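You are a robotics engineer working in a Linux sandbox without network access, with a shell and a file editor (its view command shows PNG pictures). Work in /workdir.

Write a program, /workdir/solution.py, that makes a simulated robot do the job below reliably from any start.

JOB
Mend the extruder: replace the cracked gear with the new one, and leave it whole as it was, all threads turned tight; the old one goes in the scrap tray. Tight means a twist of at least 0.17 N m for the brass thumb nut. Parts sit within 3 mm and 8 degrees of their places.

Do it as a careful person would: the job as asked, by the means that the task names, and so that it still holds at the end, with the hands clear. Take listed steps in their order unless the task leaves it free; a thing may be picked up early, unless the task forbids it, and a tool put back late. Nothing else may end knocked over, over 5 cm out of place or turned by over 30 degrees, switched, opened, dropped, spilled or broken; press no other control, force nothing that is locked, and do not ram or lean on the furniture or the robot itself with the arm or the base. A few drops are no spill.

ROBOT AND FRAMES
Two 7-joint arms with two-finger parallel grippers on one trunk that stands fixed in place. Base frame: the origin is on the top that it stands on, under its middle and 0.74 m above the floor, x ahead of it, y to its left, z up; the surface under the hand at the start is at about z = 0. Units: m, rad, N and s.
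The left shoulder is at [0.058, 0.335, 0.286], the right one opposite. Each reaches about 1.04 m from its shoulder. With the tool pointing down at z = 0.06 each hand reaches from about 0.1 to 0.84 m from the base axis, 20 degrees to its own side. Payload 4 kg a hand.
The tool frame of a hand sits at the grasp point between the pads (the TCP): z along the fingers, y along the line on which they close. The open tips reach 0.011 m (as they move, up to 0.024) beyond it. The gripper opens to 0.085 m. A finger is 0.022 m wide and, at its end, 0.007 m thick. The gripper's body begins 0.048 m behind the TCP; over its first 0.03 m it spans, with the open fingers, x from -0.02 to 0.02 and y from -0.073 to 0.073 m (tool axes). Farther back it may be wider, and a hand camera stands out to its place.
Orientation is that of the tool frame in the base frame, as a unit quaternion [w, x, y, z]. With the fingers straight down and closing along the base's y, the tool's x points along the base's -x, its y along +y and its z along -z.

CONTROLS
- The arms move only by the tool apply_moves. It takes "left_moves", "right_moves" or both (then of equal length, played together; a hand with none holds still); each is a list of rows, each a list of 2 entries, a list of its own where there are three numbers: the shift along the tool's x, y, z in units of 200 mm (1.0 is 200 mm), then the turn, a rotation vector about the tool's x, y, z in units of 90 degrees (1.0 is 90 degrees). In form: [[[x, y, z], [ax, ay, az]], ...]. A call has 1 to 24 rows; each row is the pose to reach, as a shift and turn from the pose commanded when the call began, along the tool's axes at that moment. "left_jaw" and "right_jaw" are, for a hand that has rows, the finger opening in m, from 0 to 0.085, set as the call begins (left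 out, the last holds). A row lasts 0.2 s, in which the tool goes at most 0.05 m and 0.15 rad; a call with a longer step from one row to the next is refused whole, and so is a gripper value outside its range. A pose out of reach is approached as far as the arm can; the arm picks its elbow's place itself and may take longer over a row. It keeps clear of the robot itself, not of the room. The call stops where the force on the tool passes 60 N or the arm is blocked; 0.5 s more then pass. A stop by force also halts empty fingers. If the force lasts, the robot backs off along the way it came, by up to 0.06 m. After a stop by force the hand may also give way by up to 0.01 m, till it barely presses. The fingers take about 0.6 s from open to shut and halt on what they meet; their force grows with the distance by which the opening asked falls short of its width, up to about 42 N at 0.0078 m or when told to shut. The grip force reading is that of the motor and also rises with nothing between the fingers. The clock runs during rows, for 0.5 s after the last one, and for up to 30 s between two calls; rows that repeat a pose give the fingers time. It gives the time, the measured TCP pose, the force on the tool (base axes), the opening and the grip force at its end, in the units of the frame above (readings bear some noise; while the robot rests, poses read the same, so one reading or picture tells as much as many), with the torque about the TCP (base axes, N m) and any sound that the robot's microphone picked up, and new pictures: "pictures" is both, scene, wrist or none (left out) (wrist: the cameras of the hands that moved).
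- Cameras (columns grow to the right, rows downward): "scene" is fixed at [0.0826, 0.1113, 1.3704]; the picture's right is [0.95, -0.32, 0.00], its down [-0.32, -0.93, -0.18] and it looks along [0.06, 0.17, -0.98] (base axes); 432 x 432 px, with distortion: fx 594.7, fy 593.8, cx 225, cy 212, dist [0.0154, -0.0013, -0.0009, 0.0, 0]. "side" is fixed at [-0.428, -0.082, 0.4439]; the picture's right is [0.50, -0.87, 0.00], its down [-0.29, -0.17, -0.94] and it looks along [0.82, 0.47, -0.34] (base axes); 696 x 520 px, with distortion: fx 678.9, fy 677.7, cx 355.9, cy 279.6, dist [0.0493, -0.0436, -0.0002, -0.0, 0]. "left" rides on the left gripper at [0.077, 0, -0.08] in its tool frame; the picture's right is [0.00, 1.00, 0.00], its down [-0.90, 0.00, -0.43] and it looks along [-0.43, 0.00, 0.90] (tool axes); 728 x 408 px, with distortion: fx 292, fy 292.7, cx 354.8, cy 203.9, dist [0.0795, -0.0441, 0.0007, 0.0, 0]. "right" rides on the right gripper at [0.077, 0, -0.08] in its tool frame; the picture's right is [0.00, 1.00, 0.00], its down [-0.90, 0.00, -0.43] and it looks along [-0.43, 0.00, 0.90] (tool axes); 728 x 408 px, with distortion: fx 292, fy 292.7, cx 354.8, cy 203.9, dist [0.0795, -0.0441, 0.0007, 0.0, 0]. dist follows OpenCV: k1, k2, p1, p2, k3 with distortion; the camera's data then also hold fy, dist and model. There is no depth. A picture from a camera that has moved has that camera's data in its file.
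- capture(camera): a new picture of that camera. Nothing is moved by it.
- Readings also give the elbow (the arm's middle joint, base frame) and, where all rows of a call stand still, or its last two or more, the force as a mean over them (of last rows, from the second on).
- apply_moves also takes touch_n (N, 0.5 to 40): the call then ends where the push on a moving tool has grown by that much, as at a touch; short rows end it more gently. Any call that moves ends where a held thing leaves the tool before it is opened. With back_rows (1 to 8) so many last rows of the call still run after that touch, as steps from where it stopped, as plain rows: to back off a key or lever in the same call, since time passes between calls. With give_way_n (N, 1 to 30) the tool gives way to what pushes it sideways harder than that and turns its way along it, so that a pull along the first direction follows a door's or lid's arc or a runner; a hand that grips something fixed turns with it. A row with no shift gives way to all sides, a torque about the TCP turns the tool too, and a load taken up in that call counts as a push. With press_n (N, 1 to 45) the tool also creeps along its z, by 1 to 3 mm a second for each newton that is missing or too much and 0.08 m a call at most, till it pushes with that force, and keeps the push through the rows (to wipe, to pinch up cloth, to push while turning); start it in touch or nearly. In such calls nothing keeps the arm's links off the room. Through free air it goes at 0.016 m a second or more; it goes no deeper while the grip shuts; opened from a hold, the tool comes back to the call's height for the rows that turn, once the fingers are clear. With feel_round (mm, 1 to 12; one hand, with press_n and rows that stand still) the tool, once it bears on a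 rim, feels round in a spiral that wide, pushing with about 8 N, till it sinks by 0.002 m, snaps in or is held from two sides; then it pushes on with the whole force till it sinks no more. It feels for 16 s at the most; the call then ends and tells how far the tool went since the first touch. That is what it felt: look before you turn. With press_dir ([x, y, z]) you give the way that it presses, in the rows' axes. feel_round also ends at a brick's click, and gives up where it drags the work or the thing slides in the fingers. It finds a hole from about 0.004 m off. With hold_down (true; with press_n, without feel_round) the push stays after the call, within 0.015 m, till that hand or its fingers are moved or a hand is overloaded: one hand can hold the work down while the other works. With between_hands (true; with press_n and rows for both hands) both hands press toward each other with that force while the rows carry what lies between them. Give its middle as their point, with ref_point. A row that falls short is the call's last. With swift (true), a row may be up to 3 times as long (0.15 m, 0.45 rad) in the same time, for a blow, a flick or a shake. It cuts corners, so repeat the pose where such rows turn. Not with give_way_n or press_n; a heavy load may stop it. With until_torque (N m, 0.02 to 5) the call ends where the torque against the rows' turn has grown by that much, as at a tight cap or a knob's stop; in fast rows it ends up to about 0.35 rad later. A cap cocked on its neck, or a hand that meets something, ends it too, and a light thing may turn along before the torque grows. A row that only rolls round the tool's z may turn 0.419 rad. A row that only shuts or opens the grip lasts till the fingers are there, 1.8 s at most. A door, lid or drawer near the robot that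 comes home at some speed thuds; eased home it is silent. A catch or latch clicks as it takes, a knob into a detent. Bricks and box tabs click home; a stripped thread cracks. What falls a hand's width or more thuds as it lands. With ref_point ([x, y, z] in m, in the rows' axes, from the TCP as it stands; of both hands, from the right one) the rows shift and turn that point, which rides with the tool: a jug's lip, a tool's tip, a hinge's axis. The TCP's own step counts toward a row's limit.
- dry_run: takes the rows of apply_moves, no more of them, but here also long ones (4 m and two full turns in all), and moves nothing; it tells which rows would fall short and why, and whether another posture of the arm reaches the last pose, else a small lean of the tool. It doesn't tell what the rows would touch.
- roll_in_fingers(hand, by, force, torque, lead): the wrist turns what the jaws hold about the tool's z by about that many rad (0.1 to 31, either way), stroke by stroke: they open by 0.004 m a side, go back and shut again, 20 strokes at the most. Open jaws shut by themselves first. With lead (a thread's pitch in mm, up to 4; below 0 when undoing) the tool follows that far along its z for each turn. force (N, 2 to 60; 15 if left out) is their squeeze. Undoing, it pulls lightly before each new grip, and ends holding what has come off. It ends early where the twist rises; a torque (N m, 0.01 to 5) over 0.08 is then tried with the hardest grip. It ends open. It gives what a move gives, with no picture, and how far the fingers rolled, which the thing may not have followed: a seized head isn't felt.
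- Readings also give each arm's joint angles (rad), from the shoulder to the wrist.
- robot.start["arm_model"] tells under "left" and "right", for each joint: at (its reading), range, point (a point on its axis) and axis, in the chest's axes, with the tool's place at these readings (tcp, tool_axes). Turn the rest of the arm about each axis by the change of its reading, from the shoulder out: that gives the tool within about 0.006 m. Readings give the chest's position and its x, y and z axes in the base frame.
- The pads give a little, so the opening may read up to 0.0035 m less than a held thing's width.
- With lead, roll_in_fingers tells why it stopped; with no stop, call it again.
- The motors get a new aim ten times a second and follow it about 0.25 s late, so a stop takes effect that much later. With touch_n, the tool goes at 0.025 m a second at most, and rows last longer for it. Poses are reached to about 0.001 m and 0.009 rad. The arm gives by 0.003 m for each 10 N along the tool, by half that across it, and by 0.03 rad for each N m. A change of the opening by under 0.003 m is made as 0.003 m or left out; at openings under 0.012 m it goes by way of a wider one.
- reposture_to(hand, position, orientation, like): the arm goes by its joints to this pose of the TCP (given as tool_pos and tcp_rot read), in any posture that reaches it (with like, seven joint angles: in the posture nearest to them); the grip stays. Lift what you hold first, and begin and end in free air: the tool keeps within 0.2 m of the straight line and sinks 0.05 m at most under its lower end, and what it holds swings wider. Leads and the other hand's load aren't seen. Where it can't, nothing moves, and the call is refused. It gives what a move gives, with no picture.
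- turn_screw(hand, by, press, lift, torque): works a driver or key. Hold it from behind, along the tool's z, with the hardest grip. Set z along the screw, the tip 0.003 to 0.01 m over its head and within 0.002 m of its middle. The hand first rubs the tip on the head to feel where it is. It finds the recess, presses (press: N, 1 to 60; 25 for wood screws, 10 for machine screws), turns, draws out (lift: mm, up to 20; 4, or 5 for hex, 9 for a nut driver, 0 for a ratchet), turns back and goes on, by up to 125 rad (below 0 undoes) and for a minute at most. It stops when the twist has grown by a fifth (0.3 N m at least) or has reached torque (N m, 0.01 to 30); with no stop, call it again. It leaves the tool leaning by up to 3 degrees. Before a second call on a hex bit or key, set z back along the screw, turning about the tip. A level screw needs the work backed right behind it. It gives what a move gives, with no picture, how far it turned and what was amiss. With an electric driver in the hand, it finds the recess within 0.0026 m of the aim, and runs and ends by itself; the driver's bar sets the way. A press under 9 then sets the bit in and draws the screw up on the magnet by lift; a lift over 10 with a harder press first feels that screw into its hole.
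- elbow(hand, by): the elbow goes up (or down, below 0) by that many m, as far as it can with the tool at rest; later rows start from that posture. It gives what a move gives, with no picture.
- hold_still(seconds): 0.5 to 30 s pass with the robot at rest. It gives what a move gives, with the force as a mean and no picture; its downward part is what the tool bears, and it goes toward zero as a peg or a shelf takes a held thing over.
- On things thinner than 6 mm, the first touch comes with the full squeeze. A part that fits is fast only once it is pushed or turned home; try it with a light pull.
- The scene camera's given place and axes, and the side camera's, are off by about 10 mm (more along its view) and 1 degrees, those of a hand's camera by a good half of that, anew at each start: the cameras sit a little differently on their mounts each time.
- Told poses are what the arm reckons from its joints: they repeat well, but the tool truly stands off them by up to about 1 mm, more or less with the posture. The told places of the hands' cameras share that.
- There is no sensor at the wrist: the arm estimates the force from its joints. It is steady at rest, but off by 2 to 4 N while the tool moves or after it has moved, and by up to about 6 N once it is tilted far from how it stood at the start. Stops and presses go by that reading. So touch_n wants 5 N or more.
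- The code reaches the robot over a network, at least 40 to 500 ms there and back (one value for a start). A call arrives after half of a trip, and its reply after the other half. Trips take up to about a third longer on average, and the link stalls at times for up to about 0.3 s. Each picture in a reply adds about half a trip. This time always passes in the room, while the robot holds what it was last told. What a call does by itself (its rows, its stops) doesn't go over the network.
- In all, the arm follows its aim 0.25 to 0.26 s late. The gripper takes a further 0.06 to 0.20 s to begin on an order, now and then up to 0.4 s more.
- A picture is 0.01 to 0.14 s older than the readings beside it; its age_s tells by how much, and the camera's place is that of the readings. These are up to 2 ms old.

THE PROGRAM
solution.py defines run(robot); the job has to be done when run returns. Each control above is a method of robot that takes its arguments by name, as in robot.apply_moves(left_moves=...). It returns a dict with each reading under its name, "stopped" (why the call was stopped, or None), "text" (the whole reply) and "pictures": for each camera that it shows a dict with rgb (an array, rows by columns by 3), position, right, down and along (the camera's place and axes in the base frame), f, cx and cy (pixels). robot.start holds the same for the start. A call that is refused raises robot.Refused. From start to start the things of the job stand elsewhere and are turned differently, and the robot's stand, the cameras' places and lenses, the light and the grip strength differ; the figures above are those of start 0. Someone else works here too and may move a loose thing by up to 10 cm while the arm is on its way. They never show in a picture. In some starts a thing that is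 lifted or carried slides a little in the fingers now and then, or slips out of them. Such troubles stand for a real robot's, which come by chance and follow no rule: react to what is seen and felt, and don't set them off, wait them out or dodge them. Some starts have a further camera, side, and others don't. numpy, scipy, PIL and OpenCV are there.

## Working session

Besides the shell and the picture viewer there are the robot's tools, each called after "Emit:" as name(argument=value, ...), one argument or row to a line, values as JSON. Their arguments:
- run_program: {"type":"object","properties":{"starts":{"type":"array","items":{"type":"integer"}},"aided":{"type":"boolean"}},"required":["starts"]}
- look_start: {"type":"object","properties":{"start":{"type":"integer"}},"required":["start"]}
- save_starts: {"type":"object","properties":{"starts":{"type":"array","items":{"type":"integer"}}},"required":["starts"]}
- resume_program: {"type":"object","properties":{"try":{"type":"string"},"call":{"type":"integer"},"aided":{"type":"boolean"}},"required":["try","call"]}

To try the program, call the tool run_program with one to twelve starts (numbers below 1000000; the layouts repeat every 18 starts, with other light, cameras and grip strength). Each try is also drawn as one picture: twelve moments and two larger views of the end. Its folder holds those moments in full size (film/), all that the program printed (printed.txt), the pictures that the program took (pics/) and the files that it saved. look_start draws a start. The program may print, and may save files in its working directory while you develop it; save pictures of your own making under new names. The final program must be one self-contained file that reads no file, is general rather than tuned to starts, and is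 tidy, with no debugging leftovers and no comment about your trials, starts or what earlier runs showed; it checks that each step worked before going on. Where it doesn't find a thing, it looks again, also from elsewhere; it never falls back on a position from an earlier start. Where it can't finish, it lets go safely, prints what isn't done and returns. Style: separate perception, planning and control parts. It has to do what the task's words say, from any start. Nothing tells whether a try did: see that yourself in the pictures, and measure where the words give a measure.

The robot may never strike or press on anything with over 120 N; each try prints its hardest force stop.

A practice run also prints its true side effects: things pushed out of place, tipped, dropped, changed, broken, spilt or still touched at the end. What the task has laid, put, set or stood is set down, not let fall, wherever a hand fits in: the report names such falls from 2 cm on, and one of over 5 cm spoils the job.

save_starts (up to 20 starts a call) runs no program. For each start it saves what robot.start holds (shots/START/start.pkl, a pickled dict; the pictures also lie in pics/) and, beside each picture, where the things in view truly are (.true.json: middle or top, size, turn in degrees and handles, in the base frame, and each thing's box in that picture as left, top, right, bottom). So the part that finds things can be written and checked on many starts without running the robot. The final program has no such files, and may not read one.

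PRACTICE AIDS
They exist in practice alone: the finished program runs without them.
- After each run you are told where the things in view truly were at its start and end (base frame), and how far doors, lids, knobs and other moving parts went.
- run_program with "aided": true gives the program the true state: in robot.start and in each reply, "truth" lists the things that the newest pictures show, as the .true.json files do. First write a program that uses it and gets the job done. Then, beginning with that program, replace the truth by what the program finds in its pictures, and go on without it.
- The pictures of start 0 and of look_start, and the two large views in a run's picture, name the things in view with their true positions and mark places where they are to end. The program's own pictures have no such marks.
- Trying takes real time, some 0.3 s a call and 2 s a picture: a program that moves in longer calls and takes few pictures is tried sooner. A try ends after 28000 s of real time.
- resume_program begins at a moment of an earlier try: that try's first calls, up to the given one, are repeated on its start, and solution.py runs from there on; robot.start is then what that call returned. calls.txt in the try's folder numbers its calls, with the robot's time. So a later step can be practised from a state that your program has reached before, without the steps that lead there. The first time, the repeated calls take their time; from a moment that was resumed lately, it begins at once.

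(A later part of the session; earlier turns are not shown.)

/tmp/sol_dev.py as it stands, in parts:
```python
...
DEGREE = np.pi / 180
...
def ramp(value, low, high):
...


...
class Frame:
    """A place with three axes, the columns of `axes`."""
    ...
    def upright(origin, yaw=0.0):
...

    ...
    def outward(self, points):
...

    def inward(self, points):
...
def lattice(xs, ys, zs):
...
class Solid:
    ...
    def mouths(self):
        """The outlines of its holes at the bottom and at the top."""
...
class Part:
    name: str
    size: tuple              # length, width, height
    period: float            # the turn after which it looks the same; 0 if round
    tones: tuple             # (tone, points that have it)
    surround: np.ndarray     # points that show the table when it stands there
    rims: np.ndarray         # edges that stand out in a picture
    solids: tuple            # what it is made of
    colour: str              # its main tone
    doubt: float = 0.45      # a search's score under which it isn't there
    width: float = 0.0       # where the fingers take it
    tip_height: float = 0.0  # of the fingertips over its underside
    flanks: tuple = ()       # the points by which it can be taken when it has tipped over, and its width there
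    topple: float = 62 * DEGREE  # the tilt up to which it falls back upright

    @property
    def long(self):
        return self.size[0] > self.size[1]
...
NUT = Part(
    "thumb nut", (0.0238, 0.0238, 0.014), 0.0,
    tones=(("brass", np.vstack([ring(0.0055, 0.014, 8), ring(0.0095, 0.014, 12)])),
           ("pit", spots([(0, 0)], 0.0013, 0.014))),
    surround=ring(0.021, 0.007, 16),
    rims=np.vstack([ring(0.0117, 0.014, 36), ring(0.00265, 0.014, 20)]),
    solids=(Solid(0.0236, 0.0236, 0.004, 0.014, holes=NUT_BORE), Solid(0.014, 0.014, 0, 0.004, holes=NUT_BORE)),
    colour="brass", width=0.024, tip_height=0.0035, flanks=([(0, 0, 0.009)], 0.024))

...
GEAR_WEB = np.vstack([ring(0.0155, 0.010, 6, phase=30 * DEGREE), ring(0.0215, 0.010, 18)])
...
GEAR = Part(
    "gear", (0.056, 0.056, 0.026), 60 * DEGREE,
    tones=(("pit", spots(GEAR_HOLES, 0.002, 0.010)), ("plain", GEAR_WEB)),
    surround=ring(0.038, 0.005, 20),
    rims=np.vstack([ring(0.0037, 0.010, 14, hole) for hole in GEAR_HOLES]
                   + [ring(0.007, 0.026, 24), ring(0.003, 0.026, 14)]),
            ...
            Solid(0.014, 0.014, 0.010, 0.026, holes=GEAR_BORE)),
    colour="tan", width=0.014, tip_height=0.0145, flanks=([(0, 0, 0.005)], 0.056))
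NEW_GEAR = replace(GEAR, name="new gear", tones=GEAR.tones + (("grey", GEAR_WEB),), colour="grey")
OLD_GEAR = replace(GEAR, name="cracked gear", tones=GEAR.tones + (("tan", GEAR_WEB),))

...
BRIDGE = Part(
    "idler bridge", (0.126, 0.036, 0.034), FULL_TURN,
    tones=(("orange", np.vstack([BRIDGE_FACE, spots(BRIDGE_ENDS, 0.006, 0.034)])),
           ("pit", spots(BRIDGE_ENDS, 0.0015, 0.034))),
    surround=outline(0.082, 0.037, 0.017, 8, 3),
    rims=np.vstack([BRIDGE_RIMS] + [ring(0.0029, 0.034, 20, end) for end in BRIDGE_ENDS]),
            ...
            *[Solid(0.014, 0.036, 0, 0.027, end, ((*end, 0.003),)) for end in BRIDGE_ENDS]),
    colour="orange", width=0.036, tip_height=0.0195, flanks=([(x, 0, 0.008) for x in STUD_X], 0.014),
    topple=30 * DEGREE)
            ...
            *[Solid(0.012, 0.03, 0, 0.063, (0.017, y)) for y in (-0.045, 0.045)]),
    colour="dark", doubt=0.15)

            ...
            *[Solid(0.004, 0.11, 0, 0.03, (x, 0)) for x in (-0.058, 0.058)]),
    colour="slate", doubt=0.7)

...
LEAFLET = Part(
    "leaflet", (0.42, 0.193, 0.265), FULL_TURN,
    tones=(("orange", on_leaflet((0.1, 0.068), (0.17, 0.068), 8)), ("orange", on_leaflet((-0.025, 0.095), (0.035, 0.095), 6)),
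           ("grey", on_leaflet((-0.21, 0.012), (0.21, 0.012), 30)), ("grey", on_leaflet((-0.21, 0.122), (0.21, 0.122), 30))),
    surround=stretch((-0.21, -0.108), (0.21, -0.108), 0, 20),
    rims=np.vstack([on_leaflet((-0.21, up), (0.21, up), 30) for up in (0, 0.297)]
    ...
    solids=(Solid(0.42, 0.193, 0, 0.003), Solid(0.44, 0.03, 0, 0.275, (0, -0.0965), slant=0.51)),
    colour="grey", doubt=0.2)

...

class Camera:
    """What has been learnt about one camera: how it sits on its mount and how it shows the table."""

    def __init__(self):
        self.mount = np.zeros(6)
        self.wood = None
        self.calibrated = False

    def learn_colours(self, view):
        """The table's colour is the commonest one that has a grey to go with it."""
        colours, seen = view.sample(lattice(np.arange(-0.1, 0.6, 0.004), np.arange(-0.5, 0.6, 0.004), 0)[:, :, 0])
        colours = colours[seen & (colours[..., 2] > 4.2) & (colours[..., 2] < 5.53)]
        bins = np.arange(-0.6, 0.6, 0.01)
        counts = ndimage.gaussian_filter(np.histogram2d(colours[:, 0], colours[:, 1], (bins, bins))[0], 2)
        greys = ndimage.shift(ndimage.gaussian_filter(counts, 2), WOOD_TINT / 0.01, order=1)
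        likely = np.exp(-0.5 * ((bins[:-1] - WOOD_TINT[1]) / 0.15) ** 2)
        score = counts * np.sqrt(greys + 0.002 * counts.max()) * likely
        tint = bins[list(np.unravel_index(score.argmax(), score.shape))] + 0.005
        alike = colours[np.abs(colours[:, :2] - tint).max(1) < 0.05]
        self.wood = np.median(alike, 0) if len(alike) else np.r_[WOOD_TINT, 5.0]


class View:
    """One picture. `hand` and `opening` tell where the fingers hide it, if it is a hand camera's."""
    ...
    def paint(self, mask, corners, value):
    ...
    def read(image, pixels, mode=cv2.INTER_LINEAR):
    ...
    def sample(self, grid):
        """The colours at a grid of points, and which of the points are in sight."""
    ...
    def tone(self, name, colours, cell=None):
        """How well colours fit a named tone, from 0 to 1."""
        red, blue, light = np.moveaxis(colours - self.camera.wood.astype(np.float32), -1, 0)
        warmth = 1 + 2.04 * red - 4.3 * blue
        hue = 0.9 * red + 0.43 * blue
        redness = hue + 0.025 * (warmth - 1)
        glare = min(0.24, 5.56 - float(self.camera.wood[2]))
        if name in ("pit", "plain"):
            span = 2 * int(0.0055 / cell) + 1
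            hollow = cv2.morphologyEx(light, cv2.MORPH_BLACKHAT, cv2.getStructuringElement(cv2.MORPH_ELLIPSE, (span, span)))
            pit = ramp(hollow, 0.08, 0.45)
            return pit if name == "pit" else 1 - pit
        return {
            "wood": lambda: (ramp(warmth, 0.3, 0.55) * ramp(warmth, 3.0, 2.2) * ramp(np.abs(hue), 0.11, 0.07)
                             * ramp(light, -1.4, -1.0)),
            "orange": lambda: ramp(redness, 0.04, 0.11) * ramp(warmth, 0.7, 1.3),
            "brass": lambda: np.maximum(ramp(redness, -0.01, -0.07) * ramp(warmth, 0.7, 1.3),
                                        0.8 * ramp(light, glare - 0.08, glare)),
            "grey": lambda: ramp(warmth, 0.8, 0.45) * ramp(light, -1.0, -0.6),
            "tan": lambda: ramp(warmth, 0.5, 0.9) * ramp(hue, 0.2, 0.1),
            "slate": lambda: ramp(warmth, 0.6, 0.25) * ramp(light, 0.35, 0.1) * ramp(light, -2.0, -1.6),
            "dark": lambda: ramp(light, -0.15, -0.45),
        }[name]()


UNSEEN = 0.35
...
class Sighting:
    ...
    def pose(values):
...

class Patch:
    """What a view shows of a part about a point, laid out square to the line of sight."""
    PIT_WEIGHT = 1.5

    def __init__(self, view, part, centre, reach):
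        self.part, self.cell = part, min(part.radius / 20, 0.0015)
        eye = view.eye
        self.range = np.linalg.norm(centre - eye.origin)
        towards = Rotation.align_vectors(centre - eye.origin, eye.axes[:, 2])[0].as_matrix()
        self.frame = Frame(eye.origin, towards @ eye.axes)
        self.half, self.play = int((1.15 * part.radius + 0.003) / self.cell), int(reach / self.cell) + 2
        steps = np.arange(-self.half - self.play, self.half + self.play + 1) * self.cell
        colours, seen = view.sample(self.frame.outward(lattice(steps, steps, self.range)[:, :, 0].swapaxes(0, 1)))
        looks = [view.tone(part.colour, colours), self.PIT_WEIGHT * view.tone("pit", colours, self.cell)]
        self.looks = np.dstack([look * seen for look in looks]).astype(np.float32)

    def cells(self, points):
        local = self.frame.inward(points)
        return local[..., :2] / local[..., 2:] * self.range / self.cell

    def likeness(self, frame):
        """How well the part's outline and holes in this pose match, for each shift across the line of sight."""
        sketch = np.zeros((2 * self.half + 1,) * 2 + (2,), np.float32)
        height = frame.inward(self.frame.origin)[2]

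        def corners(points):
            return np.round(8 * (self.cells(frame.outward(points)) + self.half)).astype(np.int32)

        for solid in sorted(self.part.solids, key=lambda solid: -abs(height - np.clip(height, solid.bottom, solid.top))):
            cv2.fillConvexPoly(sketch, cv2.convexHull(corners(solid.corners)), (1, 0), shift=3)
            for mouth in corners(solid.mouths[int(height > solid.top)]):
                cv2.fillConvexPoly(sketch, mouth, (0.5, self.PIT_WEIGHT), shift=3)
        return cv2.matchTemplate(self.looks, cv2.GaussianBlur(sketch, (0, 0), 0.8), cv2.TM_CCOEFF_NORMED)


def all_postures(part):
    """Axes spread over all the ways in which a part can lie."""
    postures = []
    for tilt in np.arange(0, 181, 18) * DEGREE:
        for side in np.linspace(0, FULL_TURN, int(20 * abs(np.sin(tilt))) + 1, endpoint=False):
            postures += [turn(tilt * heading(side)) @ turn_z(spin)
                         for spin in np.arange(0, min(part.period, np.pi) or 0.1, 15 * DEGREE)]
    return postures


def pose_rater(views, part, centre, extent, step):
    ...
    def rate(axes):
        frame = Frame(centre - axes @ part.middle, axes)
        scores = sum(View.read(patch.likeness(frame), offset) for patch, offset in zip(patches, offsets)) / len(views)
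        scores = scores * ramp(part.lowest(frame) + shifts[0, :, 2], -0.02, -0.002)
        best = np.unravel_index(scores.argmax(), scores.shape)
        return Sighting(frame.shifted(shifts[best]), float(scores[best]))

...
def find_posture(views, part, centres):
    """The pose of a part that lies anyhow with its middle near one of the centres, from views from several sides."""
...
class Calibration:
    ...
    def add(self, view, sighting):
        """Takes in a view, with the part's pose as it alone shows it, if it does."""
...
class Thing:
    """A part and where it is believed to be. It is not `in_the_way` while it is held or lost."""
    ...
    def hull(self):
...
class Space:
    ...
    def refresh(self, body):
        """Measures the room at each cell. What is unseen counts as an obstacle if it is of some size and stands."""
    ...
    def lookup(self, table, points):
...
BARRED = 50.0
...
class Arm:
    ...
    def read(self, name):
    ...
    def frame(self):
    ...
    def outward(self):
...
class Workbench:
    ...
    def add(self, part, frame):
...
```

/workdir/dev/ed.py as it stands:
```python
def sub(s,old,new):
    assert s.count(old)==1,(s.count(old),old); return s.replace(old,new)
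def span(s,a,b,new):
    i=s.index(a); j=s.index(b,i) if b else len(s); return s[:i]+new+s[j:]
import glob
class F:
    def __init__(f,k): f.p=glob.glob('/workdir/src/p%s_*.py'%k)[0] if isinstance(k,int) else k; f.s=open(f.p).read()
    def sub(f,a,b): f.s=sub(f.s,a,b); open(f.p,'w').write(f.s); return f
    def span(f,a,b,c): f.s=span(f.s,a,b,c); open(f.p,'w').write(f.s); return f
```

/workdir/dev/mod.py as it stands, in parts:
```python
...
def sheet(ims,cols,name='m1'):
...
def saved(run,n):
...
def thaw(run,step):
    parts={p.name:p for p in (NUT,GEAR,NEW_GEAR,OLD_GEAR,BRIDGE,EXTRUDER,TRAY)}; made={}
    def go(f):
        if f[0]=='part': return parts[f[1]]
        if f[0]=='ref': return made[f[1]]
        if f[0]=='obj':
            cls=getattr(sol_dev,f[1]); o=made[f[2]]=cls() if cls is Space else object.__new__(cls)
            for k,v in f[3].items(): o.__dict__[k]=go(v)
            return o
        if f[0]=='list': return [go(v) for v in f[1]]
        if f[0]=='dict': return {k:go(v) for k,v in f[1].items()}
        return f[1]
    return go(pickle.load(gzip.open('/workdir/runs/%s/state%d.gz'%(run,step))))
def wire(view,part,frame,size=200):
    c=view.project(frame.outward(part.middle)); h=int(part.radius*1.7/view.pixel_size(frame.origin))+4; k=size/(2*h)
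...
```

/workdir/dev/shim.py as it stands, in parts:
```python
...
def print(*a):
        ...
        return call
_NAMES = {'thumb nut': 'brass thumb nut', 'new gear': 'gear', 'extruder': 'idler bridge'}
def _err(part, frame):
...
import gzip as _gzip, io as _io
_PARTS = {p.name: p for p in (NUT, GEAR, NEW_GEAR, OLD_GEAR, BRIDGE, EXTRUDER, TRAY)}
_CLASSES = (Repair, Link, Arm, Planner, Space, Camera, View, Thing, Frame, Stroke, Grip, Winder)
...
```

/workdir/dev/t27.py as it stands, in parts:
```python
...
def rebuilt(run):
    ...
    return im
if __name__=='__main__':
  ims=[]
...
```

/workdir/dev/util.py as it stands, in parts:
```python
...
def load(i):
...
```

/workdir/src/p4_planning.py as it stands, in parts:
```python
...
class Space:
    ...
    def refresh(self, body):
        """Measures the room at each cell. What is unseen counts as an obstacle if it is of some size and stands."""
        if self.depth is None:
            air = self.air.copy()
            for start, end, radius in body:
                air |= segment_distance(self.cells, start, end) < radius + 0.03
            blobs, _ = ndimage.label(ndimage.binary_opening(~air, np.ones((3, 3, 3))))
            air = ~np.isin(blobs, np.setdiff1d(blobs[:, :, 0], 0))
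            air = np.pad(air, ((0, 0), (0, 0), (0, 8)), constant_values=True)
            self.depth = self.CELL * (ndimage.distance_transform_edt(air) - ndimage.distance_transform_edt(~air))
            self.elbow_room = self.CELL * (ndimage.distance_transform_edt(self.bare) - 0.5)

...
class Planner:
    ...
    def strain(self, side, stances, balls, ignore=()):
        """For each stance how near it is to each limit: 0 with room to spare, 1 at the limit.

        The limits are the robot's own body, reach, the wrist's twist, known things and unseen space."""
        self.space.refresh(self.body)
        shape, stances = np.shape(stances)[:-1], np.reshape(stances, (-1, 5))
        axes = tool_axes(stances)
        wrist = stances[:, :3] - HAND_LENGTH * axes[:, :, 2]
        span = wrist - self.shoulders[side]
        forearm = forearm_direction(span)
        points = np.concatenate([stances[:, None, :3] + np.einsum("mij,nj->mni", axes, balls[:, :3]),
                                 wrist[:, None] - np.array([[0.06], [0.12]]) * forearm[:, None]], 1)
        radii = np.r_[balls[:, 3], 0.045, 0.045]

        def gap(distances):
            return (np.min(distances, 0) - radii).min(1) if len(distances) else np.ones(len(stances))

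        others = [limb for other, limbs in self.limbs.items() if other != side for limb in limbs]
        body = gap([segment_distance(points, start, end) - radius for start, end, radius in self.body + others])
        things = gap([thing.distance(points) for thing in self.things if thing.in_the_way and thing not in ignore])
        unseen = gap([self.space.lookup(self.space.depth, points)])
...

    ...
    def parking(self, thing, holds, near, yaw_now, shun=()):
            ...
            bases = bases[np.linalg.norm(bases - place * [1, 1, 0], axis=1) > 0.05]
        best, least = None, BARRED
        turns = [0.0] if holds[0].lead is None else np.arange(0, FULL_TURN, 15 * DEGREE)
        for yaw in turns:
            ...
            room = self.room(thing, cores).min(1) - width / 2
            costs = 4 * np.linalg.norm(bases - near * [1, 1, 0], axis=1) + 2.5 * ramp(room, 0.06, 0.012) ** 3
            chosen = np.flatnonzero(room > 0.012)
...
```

View /workdir/pics/m1.png

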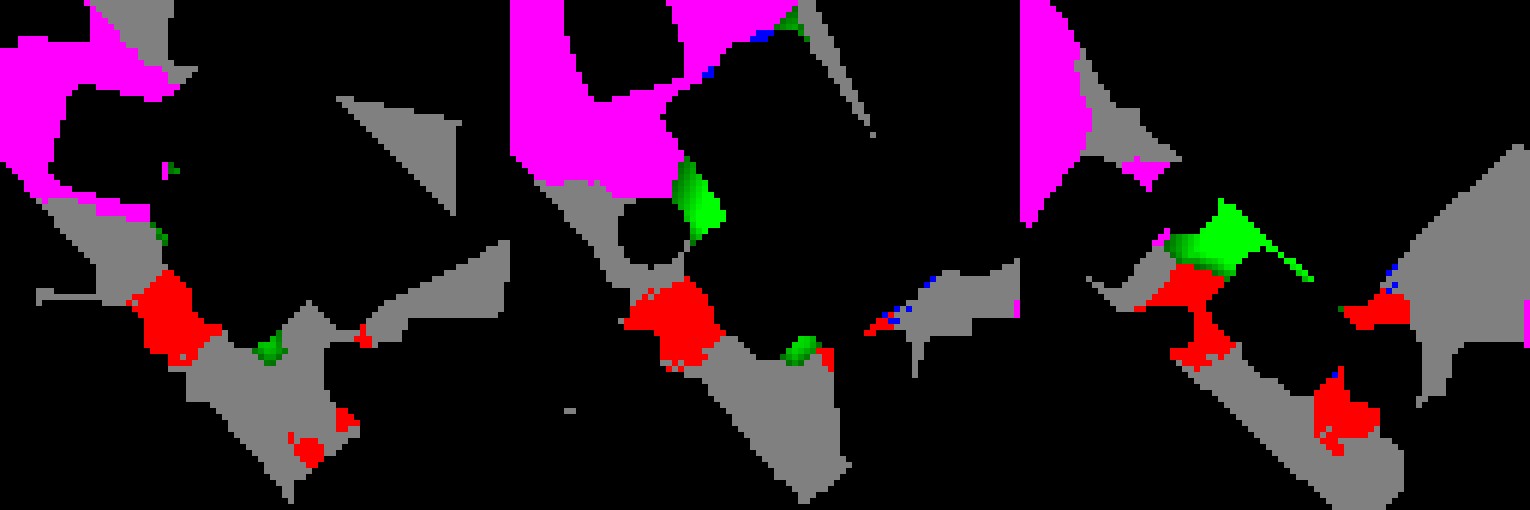

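```bash
cd /workdir && python - <<'E'
import sys; sys.path.insert(0,'dev')
from ed import *
F(4).sub('''            air = self.air.copy()
''','''            air = self.air | ndimage.binary_opening(self.bare, np.ones((4, 4)))[:, :, None]
''')
E
cd dev && python t27.py
```

```text
025_start1 leaf [-1.  1.] -0.5 | lean 0 w 144 pace 2.0 park 0.12 | lean 0 w 196 pace 1.7 park 0.22 | bridge lean 0 cost 0.0 berth 0.17 5s
024_start2 leaf 1 | lean 0 w 196 pace 1.7 park 0.12 | lean 0 w 96 pace 2.5 park 0.12 | bridge lean 0 cost 0.0 berth 0.14 5s
024_start3 leaf [9. 4.] -2.0 | lean 0 w 152 pace 1.9 park 0.18 | lean 0 w 196 pace 1.7 park 0.26 | bridge lean 0 cost 0.0 berth 0.13 5s
025_start4 leaf [-1.  5.] -1.7 | lean 0 w 172 pace 1.8 park 0.18 | lean 0 w 196 pace 1.7 park 0.20 | bridge lean 0 cost 0.1 berth 0.15 5s
017_start5 leaf [-3. -2.] -0.4 | lean 0 w 196 pace 1.7 park 0.22 | lean 0 w 196 pace 1.7 park 0.09 | bridge lean 0 cost 0.1 berth 0.22 4s
018_start6 leaf [-2.  1.] -0.5 | lean 0 w 160 pace 1.9 park 0.16 | lean 0 w 196 pace 1.7 park 0.20 | bridge lean 0 cost 0.0 berth 0.14 4s
027_start7 leaf 1 | lean 0 w 196 pace 1.7 park 0.13 | lean 15 w 68 pace 6.3 park 0.12 | bridge lean 0 cost 0.7 berth 0.15 4s
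027_start8 leaf [0. 5.] -0.1 | lean 0 w 168 pace 1.9 park 0.16 | lean 0 w 196 pace 1.7 park 0.12 | bridge lean 0 cost 0.0 berth 0.16 5s
024_start9 leaf [-0.  0.] 0.2 | lean 0 w 104 pace 2.4 park 0.10 | lean 0 w 196 pace 1.7 park 0.20 | bridge lean 0 cost 0.2 berth 0.14 5s
027_start10 leaf [-0.  0.] -0.7 | lean 0 w 184 pace 1.8 park 0.18 | lean 0 w 196 pace 1.7 park 0.15 | bridge lean 0 cost 0.1 berth 0.18 5s
024_start11 leaf [-1.  0.] -0.4 | lean 0 w 168 pace 1.9 park 0.16 | lean 0 w 196 pace 1.7 park 0.12 | bridge lean 0 cost 0.0 berth 0.15 5s
018_start12 leaf [-0.  0.] -0.0 | lean 0 w 120 pace 2.2 park 0.10 | lean 0 w 196 pace 1.7 park 0.13 | bridge lean 0 cost 0.1 berth 0.16 5s
025_start13 leaf [-0.  0.] -0.1 | lean 0 w 148 pace 2.0 park 0.18 | lean 0 w 196 pace 1.7 park 0.12 | bridge lean 0 cost 0.0 berth 0.17 5s
018_start14 leaf [3. 1.] -1.0 | lean 0 w 120 pace 2.2 park 0.13 | lean 0 w 164 pace 1.9 park 0.12 | bridge lean -10 cost 1.2 berth 0.14 5s
025_start16 leaf [ 3. -3.] -1.7 | lean 0 w 160 pace 1.9 park 0.18 | lean 0 w 196 pace 1.7 park 0.20 | bridge lean 0 cost 0.0 berth 0.14 5s
027_start17 leaf [-2. -2.] 0.3 | lean 0 w 196 pace 1.7 park 0.22 | lean 0 w 196 pace 1.7 park 0.20 | bridge lean 0 cost 0.0 berth 0.18 4s
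```

View /workdir/pics/m1.png

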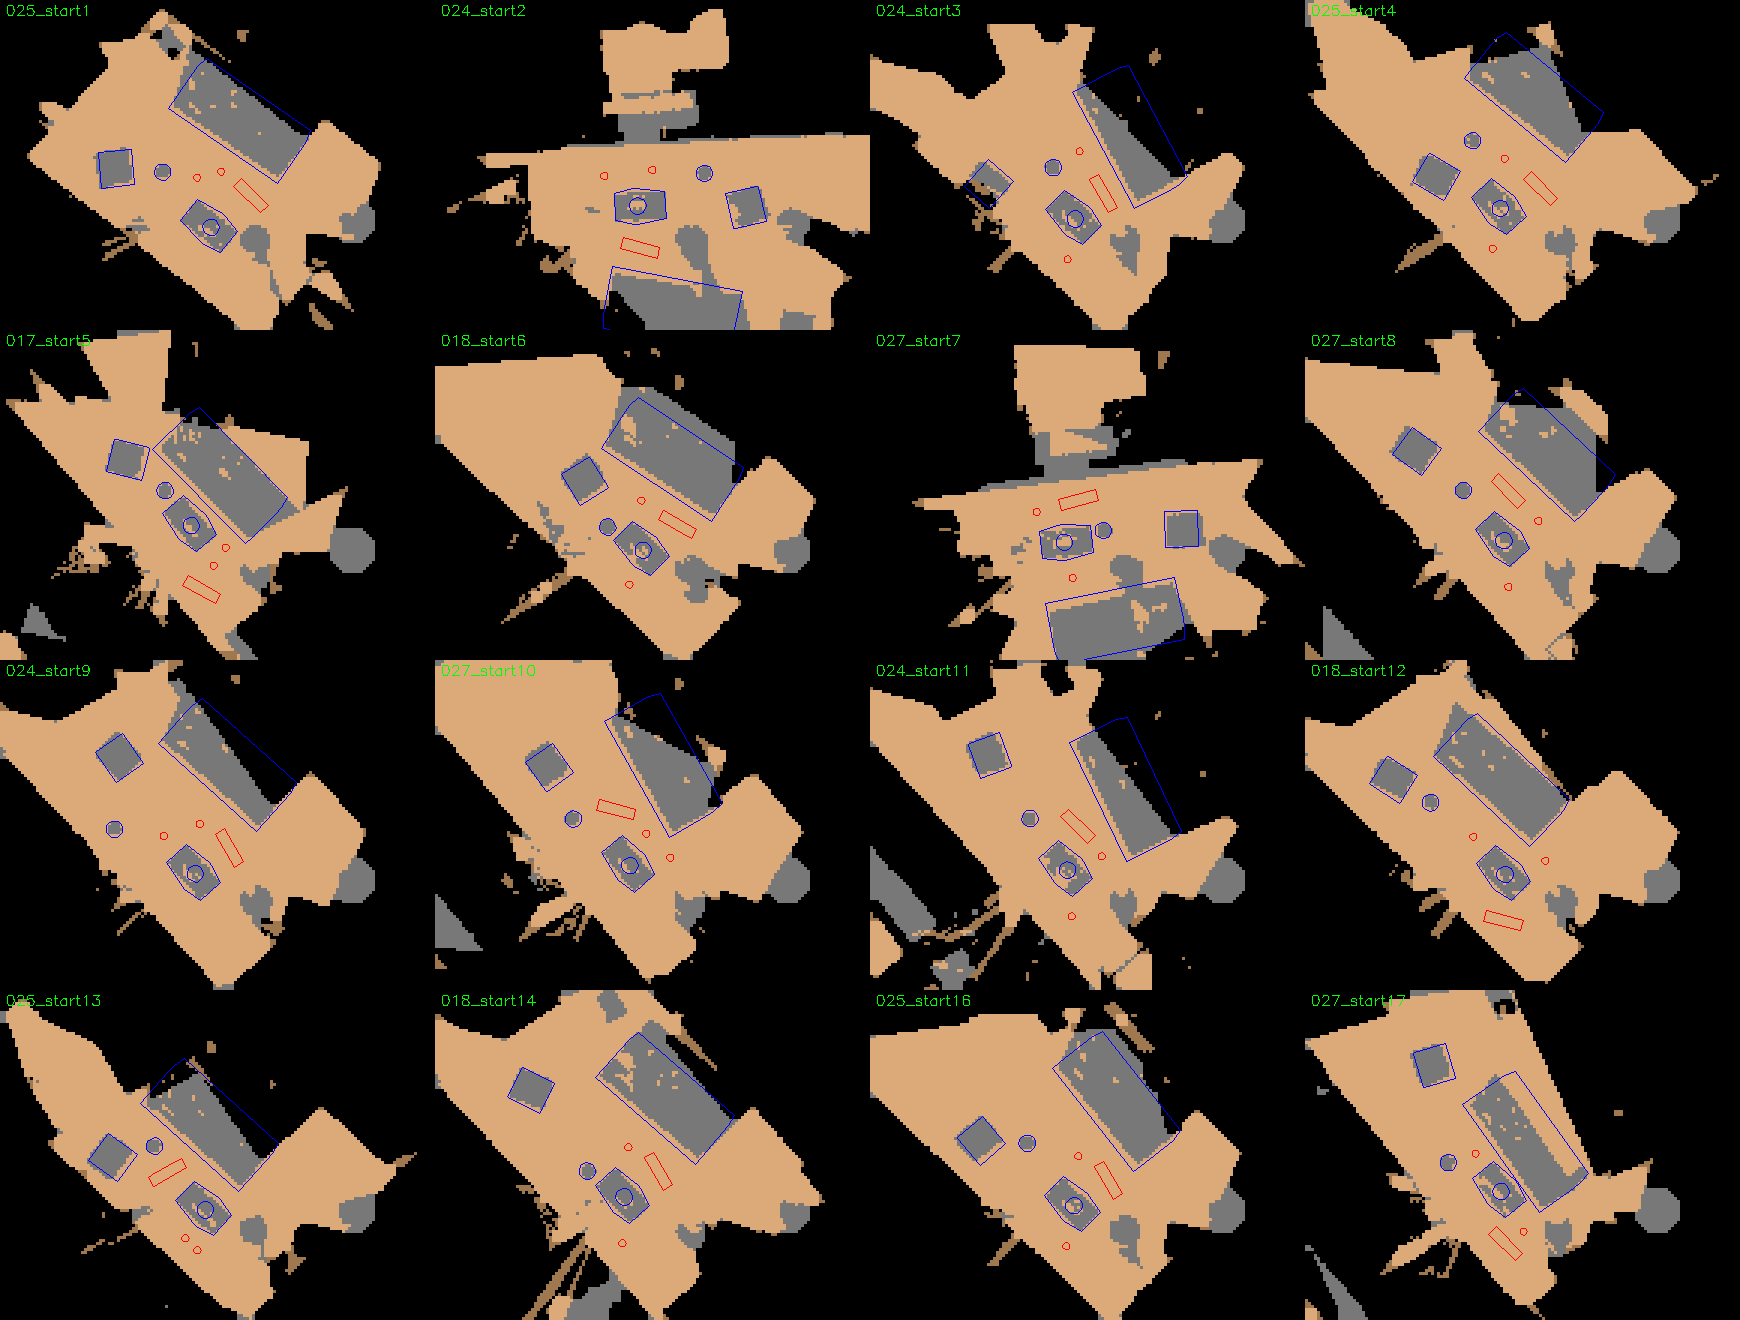

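```bash
cd /workdir && python - <<'E'
import sys; sys.path.insert(0,'dev')
from ed import *
F(4).sub('''        best, least = None, BARRED
        turns =''','''        self.space.refresh(self.body)
        remoteness = (4 * np.linalg.norm(bases - near * [1, 1, 0], axis=1)
                      + 0.6 * ramp(self.space.lookup(self.space.depth, bases), 0.16, 0.05))
        best, least = None, BARRED
        turns =''').sub('costs = 4 * np.linalg.norm(bases - near * [1, 1, 0], axis=1) + 2.5','costs = remoteness + 2.5')
E
sed -i 's/(NUT, GEAR, NEW_GEAR, OLD_GEAR, BRIDGE, EXTRUDER, TRAY)/(NUT, GEAR, NEW_GEAR, OLD_GEAR, BRIDGE, EXTRUDER, TRAY, LEAFLET)/' dev/shim.py; sed -i 's/EXTRUDER,TRAY)/EXTRUDER,TRAY,LEAFLET)/' dev/mod.py
cd dev && python t20.py
```

```text
{'name': 'cracked gear', 'centre': [0.678, 0.212, 0.013], 'size': [0.056, 0.056, 0.026], 'yaw': -126.0, 'tilt': 0, 'foot_top_z': [0.0, 0.026]}
{'name': 'cracked gear', 'centre': [0.678, 0.212, 0.013], 'size': [0.056, 0.056, 0.026], 'yaw': -126.0, 'tilt': 0, 'foot_top_z': [0.0, 0.026]}
{'name': 'cracked gear', 'centre': [0.678, 0.212, 0.013], 'size': [0.056, 0.056, 0.026], 'yaw': -126.0, 'tilt': 0, 'foot_top_z': [0.0, 0.026]}
```

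View /workdir/pics/m1.png

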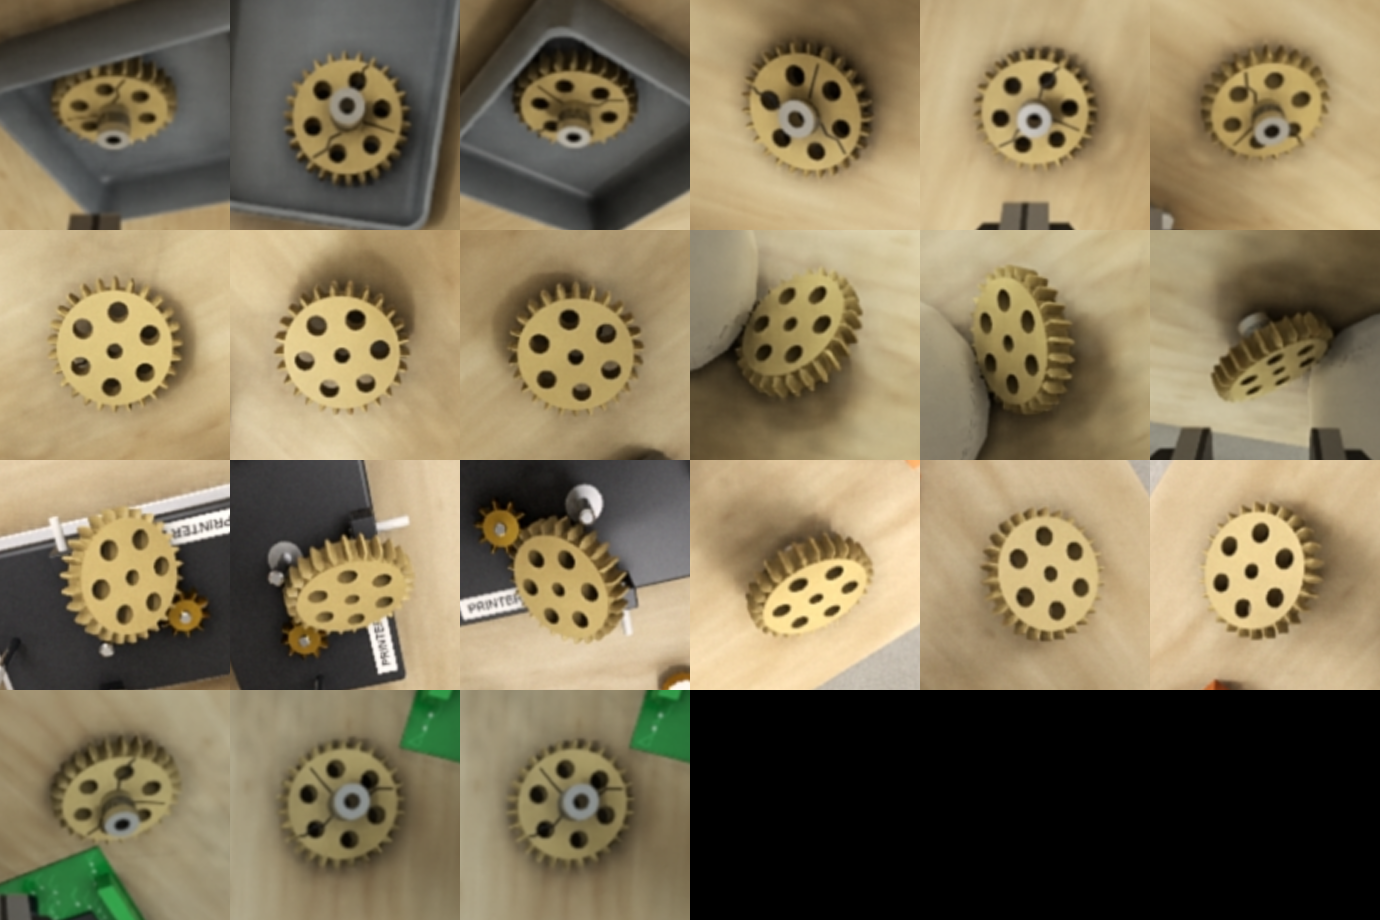

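```bash
cd /workdir && cp -r src src_028 && cat > dev/t28.py <<'E'
from mod import *
import os
PARTS={p.name:p for p in (NUT,NEW_GEAR,OLD_GEAR,BRIDGE)}
TN={'thumb nut':'brass thumb nut','new gear':'gear'}
def queries():
    for p in sorted(glob.glob('/workdir/runs/*/q*.pkl'),key=lambda p:(p.split('/')[3],int(os.path.basename(p)[1:-4]))):
        run=p.split('/')[3]; q=pickle.load(open(p,'rb')); yield run,q
def prep(run,q):
    part=PARTS[q['part']]; vs=[saved(run,n) for n in q['views']]; name=TN.get(part.name,part.name)
    ts={tuple(t['centre']):t for v,d in vs for t in d['truth'] or [] if t['name']==name}
    near=[t for t in ts.values() if any((np.abs(np.array(t['centre'])-c)<[.032,.032,.018]).all() for c in q['centres'])]
    L=[t for v,d in vs for t in d['truth'] or [] if t['name']=='leaflet']
    for v,d in vs:
        if L: v.paint(v.clear,Thing(LEAFLET,Frame.upright(np.array(L[0]['centre'])*[1,1,0],L[0]['yaw']*DEGREE)).hull(),0)
    return part,[v for v,d in vs],(near[0] if near else None)
if __name__=='__main__':
    seen=set(); ims=[]; false={}
    for run,q in queries():
        if len(sys.argv)>1 and not any(a in q['part'] or a in run for a in sys.argv[1:]): continue
        part,views,t=prep(run,q)
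        key=(run,part.name,tuple(np.round(q['centres'][0]/0.02)),t and tuple(t['centre']))
        if key in seen: continue
        seen.add(key); t0=time.time(); r=find_posture(views,part,q['centres']); c=r.frame.outward(part.middle)
        if t: print(run,q['views'][0],part.name,'%.2f'%r.score,'tilt %.0f/%s'%(r.frame.tilt/DEGREE,t['tilt']),'err',((c-t['centre'])*1000).round(1),'z %.0f'%(t['centre'][2]*1000),'%.1fs'%(time.time()-t0),flush=True)
        else: false.setdefault(part.name,[]).append('%s/%d:%.2f'%(run[2:].replace('start',''),q['views'][0],r.score))
        if (t and (abs(r.frame.tilt/DEGREE-t['tilt'])>8 or r.score<0.3)) or (not t and r.score>0.2): ims+=[wire(v,part,r.frame,160) for v in (views*2)[:3]]
    for k in false: print('FALSE',k,*false[k])
    if ims: sheet(ims[:48],12)
E
python - <<'E'
import sys; sys.path.insert(0,'dev')
from ed import *
F(2).sub('''    colour: str              # its main tone
''','''    looks: tuple = ()        # (tone, zones that have it), however it lies; see Patch
''').sub('colour="brass", width','looks=(("brass", "face rim rest"), ("not brass", "about"), ("pit", "bore")),\n    width').sub('''    colour="tan", width=0.014''','''    looks=(("pit", "bore"), ("pit", "holes"), ("not pit", "face"), ("toothed", "rim")),
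    width=0.014''').sub('("plain", GEAR_WEB)','("not pit", GEAR_WEB)').sub(''', colour="grey")
OLD''',''', looks=GEAR.looks + (("grey", "face rim"),))
OLD''').sub('(("tan", GEAR_WEB),))','(("tan", GEAR_WEB),), looks=GEAR.looks + (("tan", "face rim"),))').sub('''    colour="orange", width''','''    looks=(("orange", "face rim rest"), ("not orange", "about")),
    width''').sub('colour="dark", ','').sub('colour="slate", ','').sub('colour="grey", doubt','doubt')
F(3).sub('''        red, blue, light = np.moveaxis''','''        if name.startswith("not "):
            return 1 - self.tone(name[4:], colours, cell)
        red, blue, light = np.moveaxis''').span('        if name in ("pit", "plain"):','        return {','''
        def pit():
            span = 2 * int(0.0055 / cell) + 1
            return ramp(cv2.morphologyEx(light, cv2.MORPH_BLACKHAT, disc(span)), 0.08, 0.45)

''').sub('''        return {
''','''        return {
            "pit": pit,
            "toothed": lambda: ramp(cv2.GaussianBlur(pit(), (0, 0), 0.002 / cell), 0.05, 0.3),
''').sub('''class Camera:''','''def disc(span):
    return cv2.getStructuringElement(cv2.MORPH_ELLIPSE, (span, span))


class Camera:''').span('class Patch:','def all_postures','''class Patch:
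    """What a view shows of a part about a point, laid out square to the line of sight.

    A part's picture has zones: face and rim of its first solid, the rest, bore and other holes, and what is about it."""
    ZONES = {zone: k + 1 for k, zone in enumerate(("face", "rim", "rest", "bore", "holes", "about"))}

    def __init__(self, view, part, centre, reach):
        self.part, self.cell = part, min(part.radius / 20, 0.0015)
        eye = view.eye
        self.range = np.linalg.norm(centre - eye.origin)
        towards = Rotation.align_vectors(centre - eye.origin, eye.axes[:, 2])[0].as_matrix()
        self.frame = Frame(eye.origin, towards @ eye.axes)
        self.half, self.play = int(1.15 * part.radius / self.cell) + 6, int(reach / self.cell) + 2
        steps = np.arange(-self.half - self.play, self.half + self.play + 1) * self.cell
        colours, seen = view.sample(self.frame.outward(lattice(steps, steps, self.range)[:, :, 0].swapaxes(0, 1)))
        self.layers = [np.where(seen, view.tone(tone, colours, self.cell), UNSEEN).astype(np.float32) for tone, _ in part.looks]
        self.sieves = [np.isin(np.arange(256), [self.ZONES[zone] for zone in zones.split()]).astype(np.float32)
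                       for _, zones in part.looks]

    def cells(self, points):
        local = self.frame.inward(points)
        return local[..., :2] / local[..., 2:] * self.range / self.cell

    def sketch(self, frame):
        """The zones of the part in this pose."""
        sketch = np.zeros((2 * self.half + 1,) * 2, np.uint8)
        height = frame.inward(self.frame.origin)[2]

        def fill(points, zone):
            corners = np.round(8 * (self.cells(frame.outward(points)) + self.half)).astype(np.int32)
            cv2.fillConvexPoly(sketch, cv2.convexHull(corners), self.ZONES[zone], shift=3)

        for solid in sorted(self.part.solids, key=lambda solid: -abs(height - np.clip(height, solid.bottom, solid.top))):
            first, end = solid is self.part.solids[0], int(height > solid.top)
            fill(solid.corners, "rim" if first else "rest")
            if end or height < solid.bottom:
                fill(solid.corners[end::2], "face" if first else "rest")
                for k, mouth in enumerate(solid.mouths[end]):
                    fill(mouth, "holes" if k else "bore")
        sketch[(sketch == 0) & (cv2.dilate(sketch, disc(11)) > 0)] = self.ZONES["about"]
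        return sketch

    def evidence(self, frame):
        """For each of the part's looks its area in this pose, and how much of that fits at each shift across the view."""
        sketch = self.sketch(frame)
        masks = [sieve[sketch] for sieve in self.sieves]
        return [mask.sum() for mask in masks], [cv2.matchTemplate(*pair, cv2.TM_CCORR) for pair in zip(self.layers, masks)]


''').sub('''        scores = sum(View.read(patch.likeness(frame), offset) for patch, offset in zip(patches, offsets)) / len(views)
        scores = scores * ramp(''','''        area = np.full(len(part.looks), 10.0)
        fitting = 0.6 * area[:, None, None]
        for patch, offset in zip(patches, offsets):
            areas, fits = patch.evidence(frame)
            area, fitting = area + areas, fitting + [View.read(each, offset) for each in fits]
        scores = np.prod(fitting / area[:, None, None], 0) * ramp(''')
E
cd dev && python t28.py
```

```text
025_start1 310 thumb nut 0.70 tilt 4/0 err [-0.5 -0.1  0.5] z 7 4.7s
025_start16 187 idler bridge 0.73 tilt 12/0 err [-2.8  2.1  7. ] z 17 27.0s
027_start10 201 cracked gear 0.56 tilt 172/180 err [0.6 0.1 0. ] z 13 7.1s
027_start10 232 cracked gear 0.45 tilt 142/143 err [-0.6  0.3  0. ] z 14 7.8s
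027_start10 245 cracked gear 0.42 tilt 139/143 err [0.  1.  0.5] z 14 8.5s
027_start10 310 cracked gear 0.41 tilt 142/143 err [-0.1  0.  -0.5] z 14 8.3s
027_start10 394 cracked gear 0.44 tilt 143/143 err [-0.9  0.5 -1.5] z 14 7.6s
027_start17 153 thumb nut 0.57 tilt 4/0 err [-0.2 -0.1  0.5] z 7 4.7s
027_start17 242 thumb nut 0.44 tilt 8/0 err [-0.5 -0.2  0.5] z 7 6.3s
027_start17 316 thumb nut 0.60 tilt 16/0 err [-1.2  1.   2. ] z 7 4.5s
027_start17 337 thumb nut 0.62 tilt 17/0 err [-1.1  1.9  1. ] z 7 4.5s
027_start17 365 thumb nut 0.74 tilt 10/0 err [-0.2 -0.7  1. ] z 7 4.5s
027_start17 397 idler bridge 0.81 tilt 11/10 err [0.5 2.2 4. ] z 20 52.8s
027_start17 417 idler bridge 0.78 tilt 5/0 err [-2.3 -0.5  1. ] z 17 48.5s
027_start17 438 idler bridge 0.73 tilt 20/0 err [-8.4  6.1 19. ] z 17 48.7s
027_start17 460 idler bridge 0.86 tilt 12/0 err [-0.3 -0.5  2. ] z 17 49.3s
027_start17 485 idler bridge 0.81 tilt 4/0 err [-0.1 -2.3  3. ] z 17 15.8s
027_start17 525 cracked gear 0.50 tilt 0/0 err [-0.4  0.8  0. ] z 13 8.0s
027_start17 638 cracked gear 0.46 tilt 0/0 err [-1.1  1.   1.5] z 13 7.4s
Still running in the background as job /tmp/bash_jobs.1000/d51680ac7460 (pid 4090).
```

```bash
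tail -n +20 /tmp/bash_jobs.1000/d51680ac7460/stdout; cat /tmp/bash_jobs.1000/d51680ac7460/stderr; ls /workdir/runs/*/q*.pkl | wc -l; top -bn1 | head -12
```

```text
027_start7 197 thumb nut 0.81 tilt 177/180 err [ 1.2 -0.9  1. ] z 7 4.7s
027_start7 236 thumb nut 0.80 tilt 4/0 err [ 0.3 -1.5  0. ] z 7 4.7s
027_start7 283 cracked gear 0.47 tilt 140/143 err [-1.1  0.3  1. ] z 52 12.1s
027_start7 310 cracked gear 0.50 tilt 138/143 err [-0.8 -0.9  1.5] z 14 7.2s
027_start7 323 cracked gear 0.48 tilt 141/143 err [-0.8 -0.2  1. ] z 14 7.3s
027_start8 166 cracked gear 0.31 tilt 3/0 err [ 0.2 -0.4  0.5] z 17 7.3s
027_start8 203 cracked gear 0.48 tilt 2/0 err [0.2 0.6 2. ] z 13 7.4s
027_start8 229 cracked gear 0.48 tilt 2/0 err [0.1 0.6 0.5] z 13 7.2s
027_start8 243 cracked gear 0.45 tilt 0/0 err [0.4 0.7 0. ] z 13 7.5s
027_start8 294 cracked gear 0.47 tilt 2/0 err [0. 0. 0.] z 13 7.6s
027_start8 306 cracked gear 0.43 tilt 3/0 err [-0.1  0.4  0.5] z 13 7.7s
027_start8 405 cracked gear 0.49 tilt 2/0 err [0.8 1.  0. ] z 13 7.4s
027_start8 429 cracked gear 0.47 tilt 0/0 err [-0.3  0.3  2.5] z 13 7.8s
027_start8 478 cracked gear 0.45 tilt 4/0 err [0.1 0.1 0.5] z 13 8.0s
027_start8 505 cracked gear 0.45 tilt 3/0 err [ 0.5  0.3 -0.5] z 13 7.8s
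234
top - 00:01:20 up  3:18,  0 users,  load average: 1.30, 1.08, 0.86
Tasks: 84 total, 2 running, 82 sleep, 0 d-sleep, 0 stopped, 0 zombie
%Cpu(s): 50.0 us,  0.0 sy,  0.0 ni, 47.5 id,  0.0 wa,  0.0 hi,  0.0 si,  2.5 st 
MiB Mem :   3984.7 total,   2740.2 free,    462.9 used,   1014.6 buff/cache     
MiB Swap:      0.0 total,      0.0 free,      0.0 used.   3521.9 avail Mem 

  PID USER      PR  NI    VIRT    RES    SHR S  %CPU  %MEM     TIME+ COMMAND
 4095 agent     20   0  534232 152524  50924 R  94.0   3.7  17:02.12 python3.13
 1214 root      20   0   20500  14808   5556 S   4.9   0.4   0:45.26 python3.13
    1 root      10 -10   65852  14056  10196 S   0.0   0.3   0:45.80 process_a+
    2 root      20   0       0      0      0 S   0.0   0.0   0:00.00 kthreadd
    3 root      20   0       0      0      0 S   0.0   0.0   0:00.00 pool_work+
```

```bash
cd /workdir; grep -h "posture \(idler\|thumb\)" runs/02[57]*/log.txt | sed 's/\[[0-9, ]*\] \[[^]]*\]//' | awk '{print}' | cut -c1-110 | head -50; sleep 240; tail -n +35 /tmp/bash_jobs.1000/d51680ac7460/stdout
```

```text
   posture thumb nut 0.82  tilt 175 low -1.4 
   posture thumb nut 0.76  tilt 6 low 1.4 ERR [-0.  -0.1  2. ] yaw -0.0 (true tilt 0)
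   posture idler bridge 0.74  tilt 2 low -1.3 ERR [-0.1 -0.1  0.5] yaw 179.0 (true tilt 0)
   posture thumb nut 0.36  tilt 77 low 15.4 ERR [169.4   9.4  20.5] yaw 0.0 (true tilt 0)
   posture thumb nut 0.34  tilt 102 low 16.1 ERR [257.1 -52.2  22. ] yaw 0.0 (true tilt 0)
   posture thumb nut 0.54  tilt 19 low -0.9 ERR [-1.2  1.9  1. ] yaw 0.0 (true tilt 0)
   posture thumb nut 0.30  tilt 103 low -2.0 ERR [-26.3  29.1   4. ] yaw -0.0 (true tilt 0)
   posture thumb nut 0.50  tilt 124 low 19.3 ERR [83.3 54.9 26. ] yaw 0.0 (true tilt 0)
   posture thumb nut 0.54  tilt 133 low -0.4 ERR [73.8 61.5  6. ] yaw -0.0 (true tilt 0)
   posture thumb nut 0.42  tilt 76 low 46.8 ERR [34.6 34.1 52. ] yaw -0.0 (true tilt 0)
   posture thumb nut 0.42  tilt 81 low -2.0 ERR [-152.2  -57.9    3. ] yaw 0.0 (true tilt 0)
   posture thumb nut 0.49  tilt 132 low -2.0 ERR [73.1 61.9  4.5] yaw -0.0 (true tilt 0)
   posture thumb nut 0.45  tilt 30 low 3.0 ERR [-1.6  0.6  5.5] yaw 0.0 (true tilt 0)
   posture thumb nut 0.53  tilt 18 low 0.2 ERR [-1.2  1.   2. ] yaw -0.0 (true tilt 0)
   posture thumb nut 0.61  tilt 19 low -1.9 ERR [-2.1  1.9  0. ] yaw 0.0 (true tilt 0)
   posture thumb nut 0.76  tilt 7 low 0.7 ERR [-0.2 -0.2  1.5] yaw -0.0 (true tilt 0)
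   posture idler bridge 0.59  tilt 4 low -1.9 ERR [ 0.7 -1.5 -1.5] yaw -178.3 (true tilt 10)
   posture idler bridge 0.60  tilt 5 low -1.6 ERR [-0.3  1.5  1. ] yaw -179.3 (true tilt 0)
   posture idler bridge 0.61  tilt 6 low -1.3 ERR [-0.6  3.3  5. ] yaw 177.6 (true tilt 0)
   posture idler bridge 0.62  tilt 2 low -0.6 ERR [-1.3  1.   1. ] yaw -179.2 (true tilt 0)
   posture idler bridge 0.87  tilt 0 low 0.0 ERR [ 0.4 -0.3  0. ] yaw 0.0 (true tilt 0)
   posture thumb nut 0.16  tilt 16 low 22.4 ERR [-75.8 -74.6  24. ] yaw -0.0 (true tilt 0)
   posture thumb nut 0.80  tilt 177 low 0.4 ERR [ 1.2 -0.9  1. ] yaw -0.0 (true tilt 180)
   posture thumb nut 0.83  tilt 8 low 1.1 ERR [ 0.3 -1.5  2. ] yaw 0.0 (true tilt 0)
FALSE thumb nut 5_1/287:0.75 7_17/130:0.37 7_17/140:0.26 7_17/184:0.07 7_17/195:0.29 7_17/265:0.07 7_7/184:0.08
FALSE cracked gear 7_17/546:0.01 7_17/561:0.22 7_17/572:0.03 7_17/592:0.02 7_17/601:0.08 7_17/616:0.04 7_17/625:0.03 7_17/655:0.05 7_17/671:0.02 7_17/682:0.04 7_17/697:0.02 7_17/709:0.08 7_17/739:0.04 7_17/749:0.05 7_17/786:0.03 7_17/795:0.07 7_17/811:0.03 7_17/907:0.02 7_17/919:0.03 7_17/942:0.02 7_17/1189:0.02 7_17/1245:0.05 7_17/1270:0.09 7_17/1289:0.02 7_17/1314:0.02 7_17/1368:0.04 7_17/1396:0.04 7_17/1409:0.11 7_17/1438:0.10 7_17/1462:0.08 7_17/1497:0.04 7_17/1522:0.07 7_17/1551:0.03 7_7/333:0.07 7_7/352:0.01 7_7/361:0.03 7_7/375:0.02 7_7/395:0.03 7_7/439:0.01 7_7/450:0.06 7_7/572:0.02 7_7/690:0.05 7_8/215:0.04 7_8/266:0.04 7_8/282:0.11 7_8/315:0.03 7_8/328:0.02 7_8/338:0.04 7_8/358:0.01 7_8/417:0.03 7_8/451:0.12 7_8/489:0.04 7_8/514:0.07 7_8/554:0.03 7_8/605:0.03 7_8/629:0.04 7_8/641:0.02 7_8/650:0.04 7_8/666:0.03 7_8/676:0.05 7_8/691:0.00 7_8/710:0.02 7_8/721:0.05 7_8/739:0.02 7_8/805:0.06 7_8/836:0.19 7_8/851:0.01 7_8/874:0.04 7_8/885:0.05 7_8/911:0.00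 7_8/975:0.06 7_8/1050:0.04 7_8/1114:0.04 7_8/1144:0.38 7_8/1200:0.04 7_8/1241:0.02 7_8/1272:0.03 7_8/1463:0.16
```

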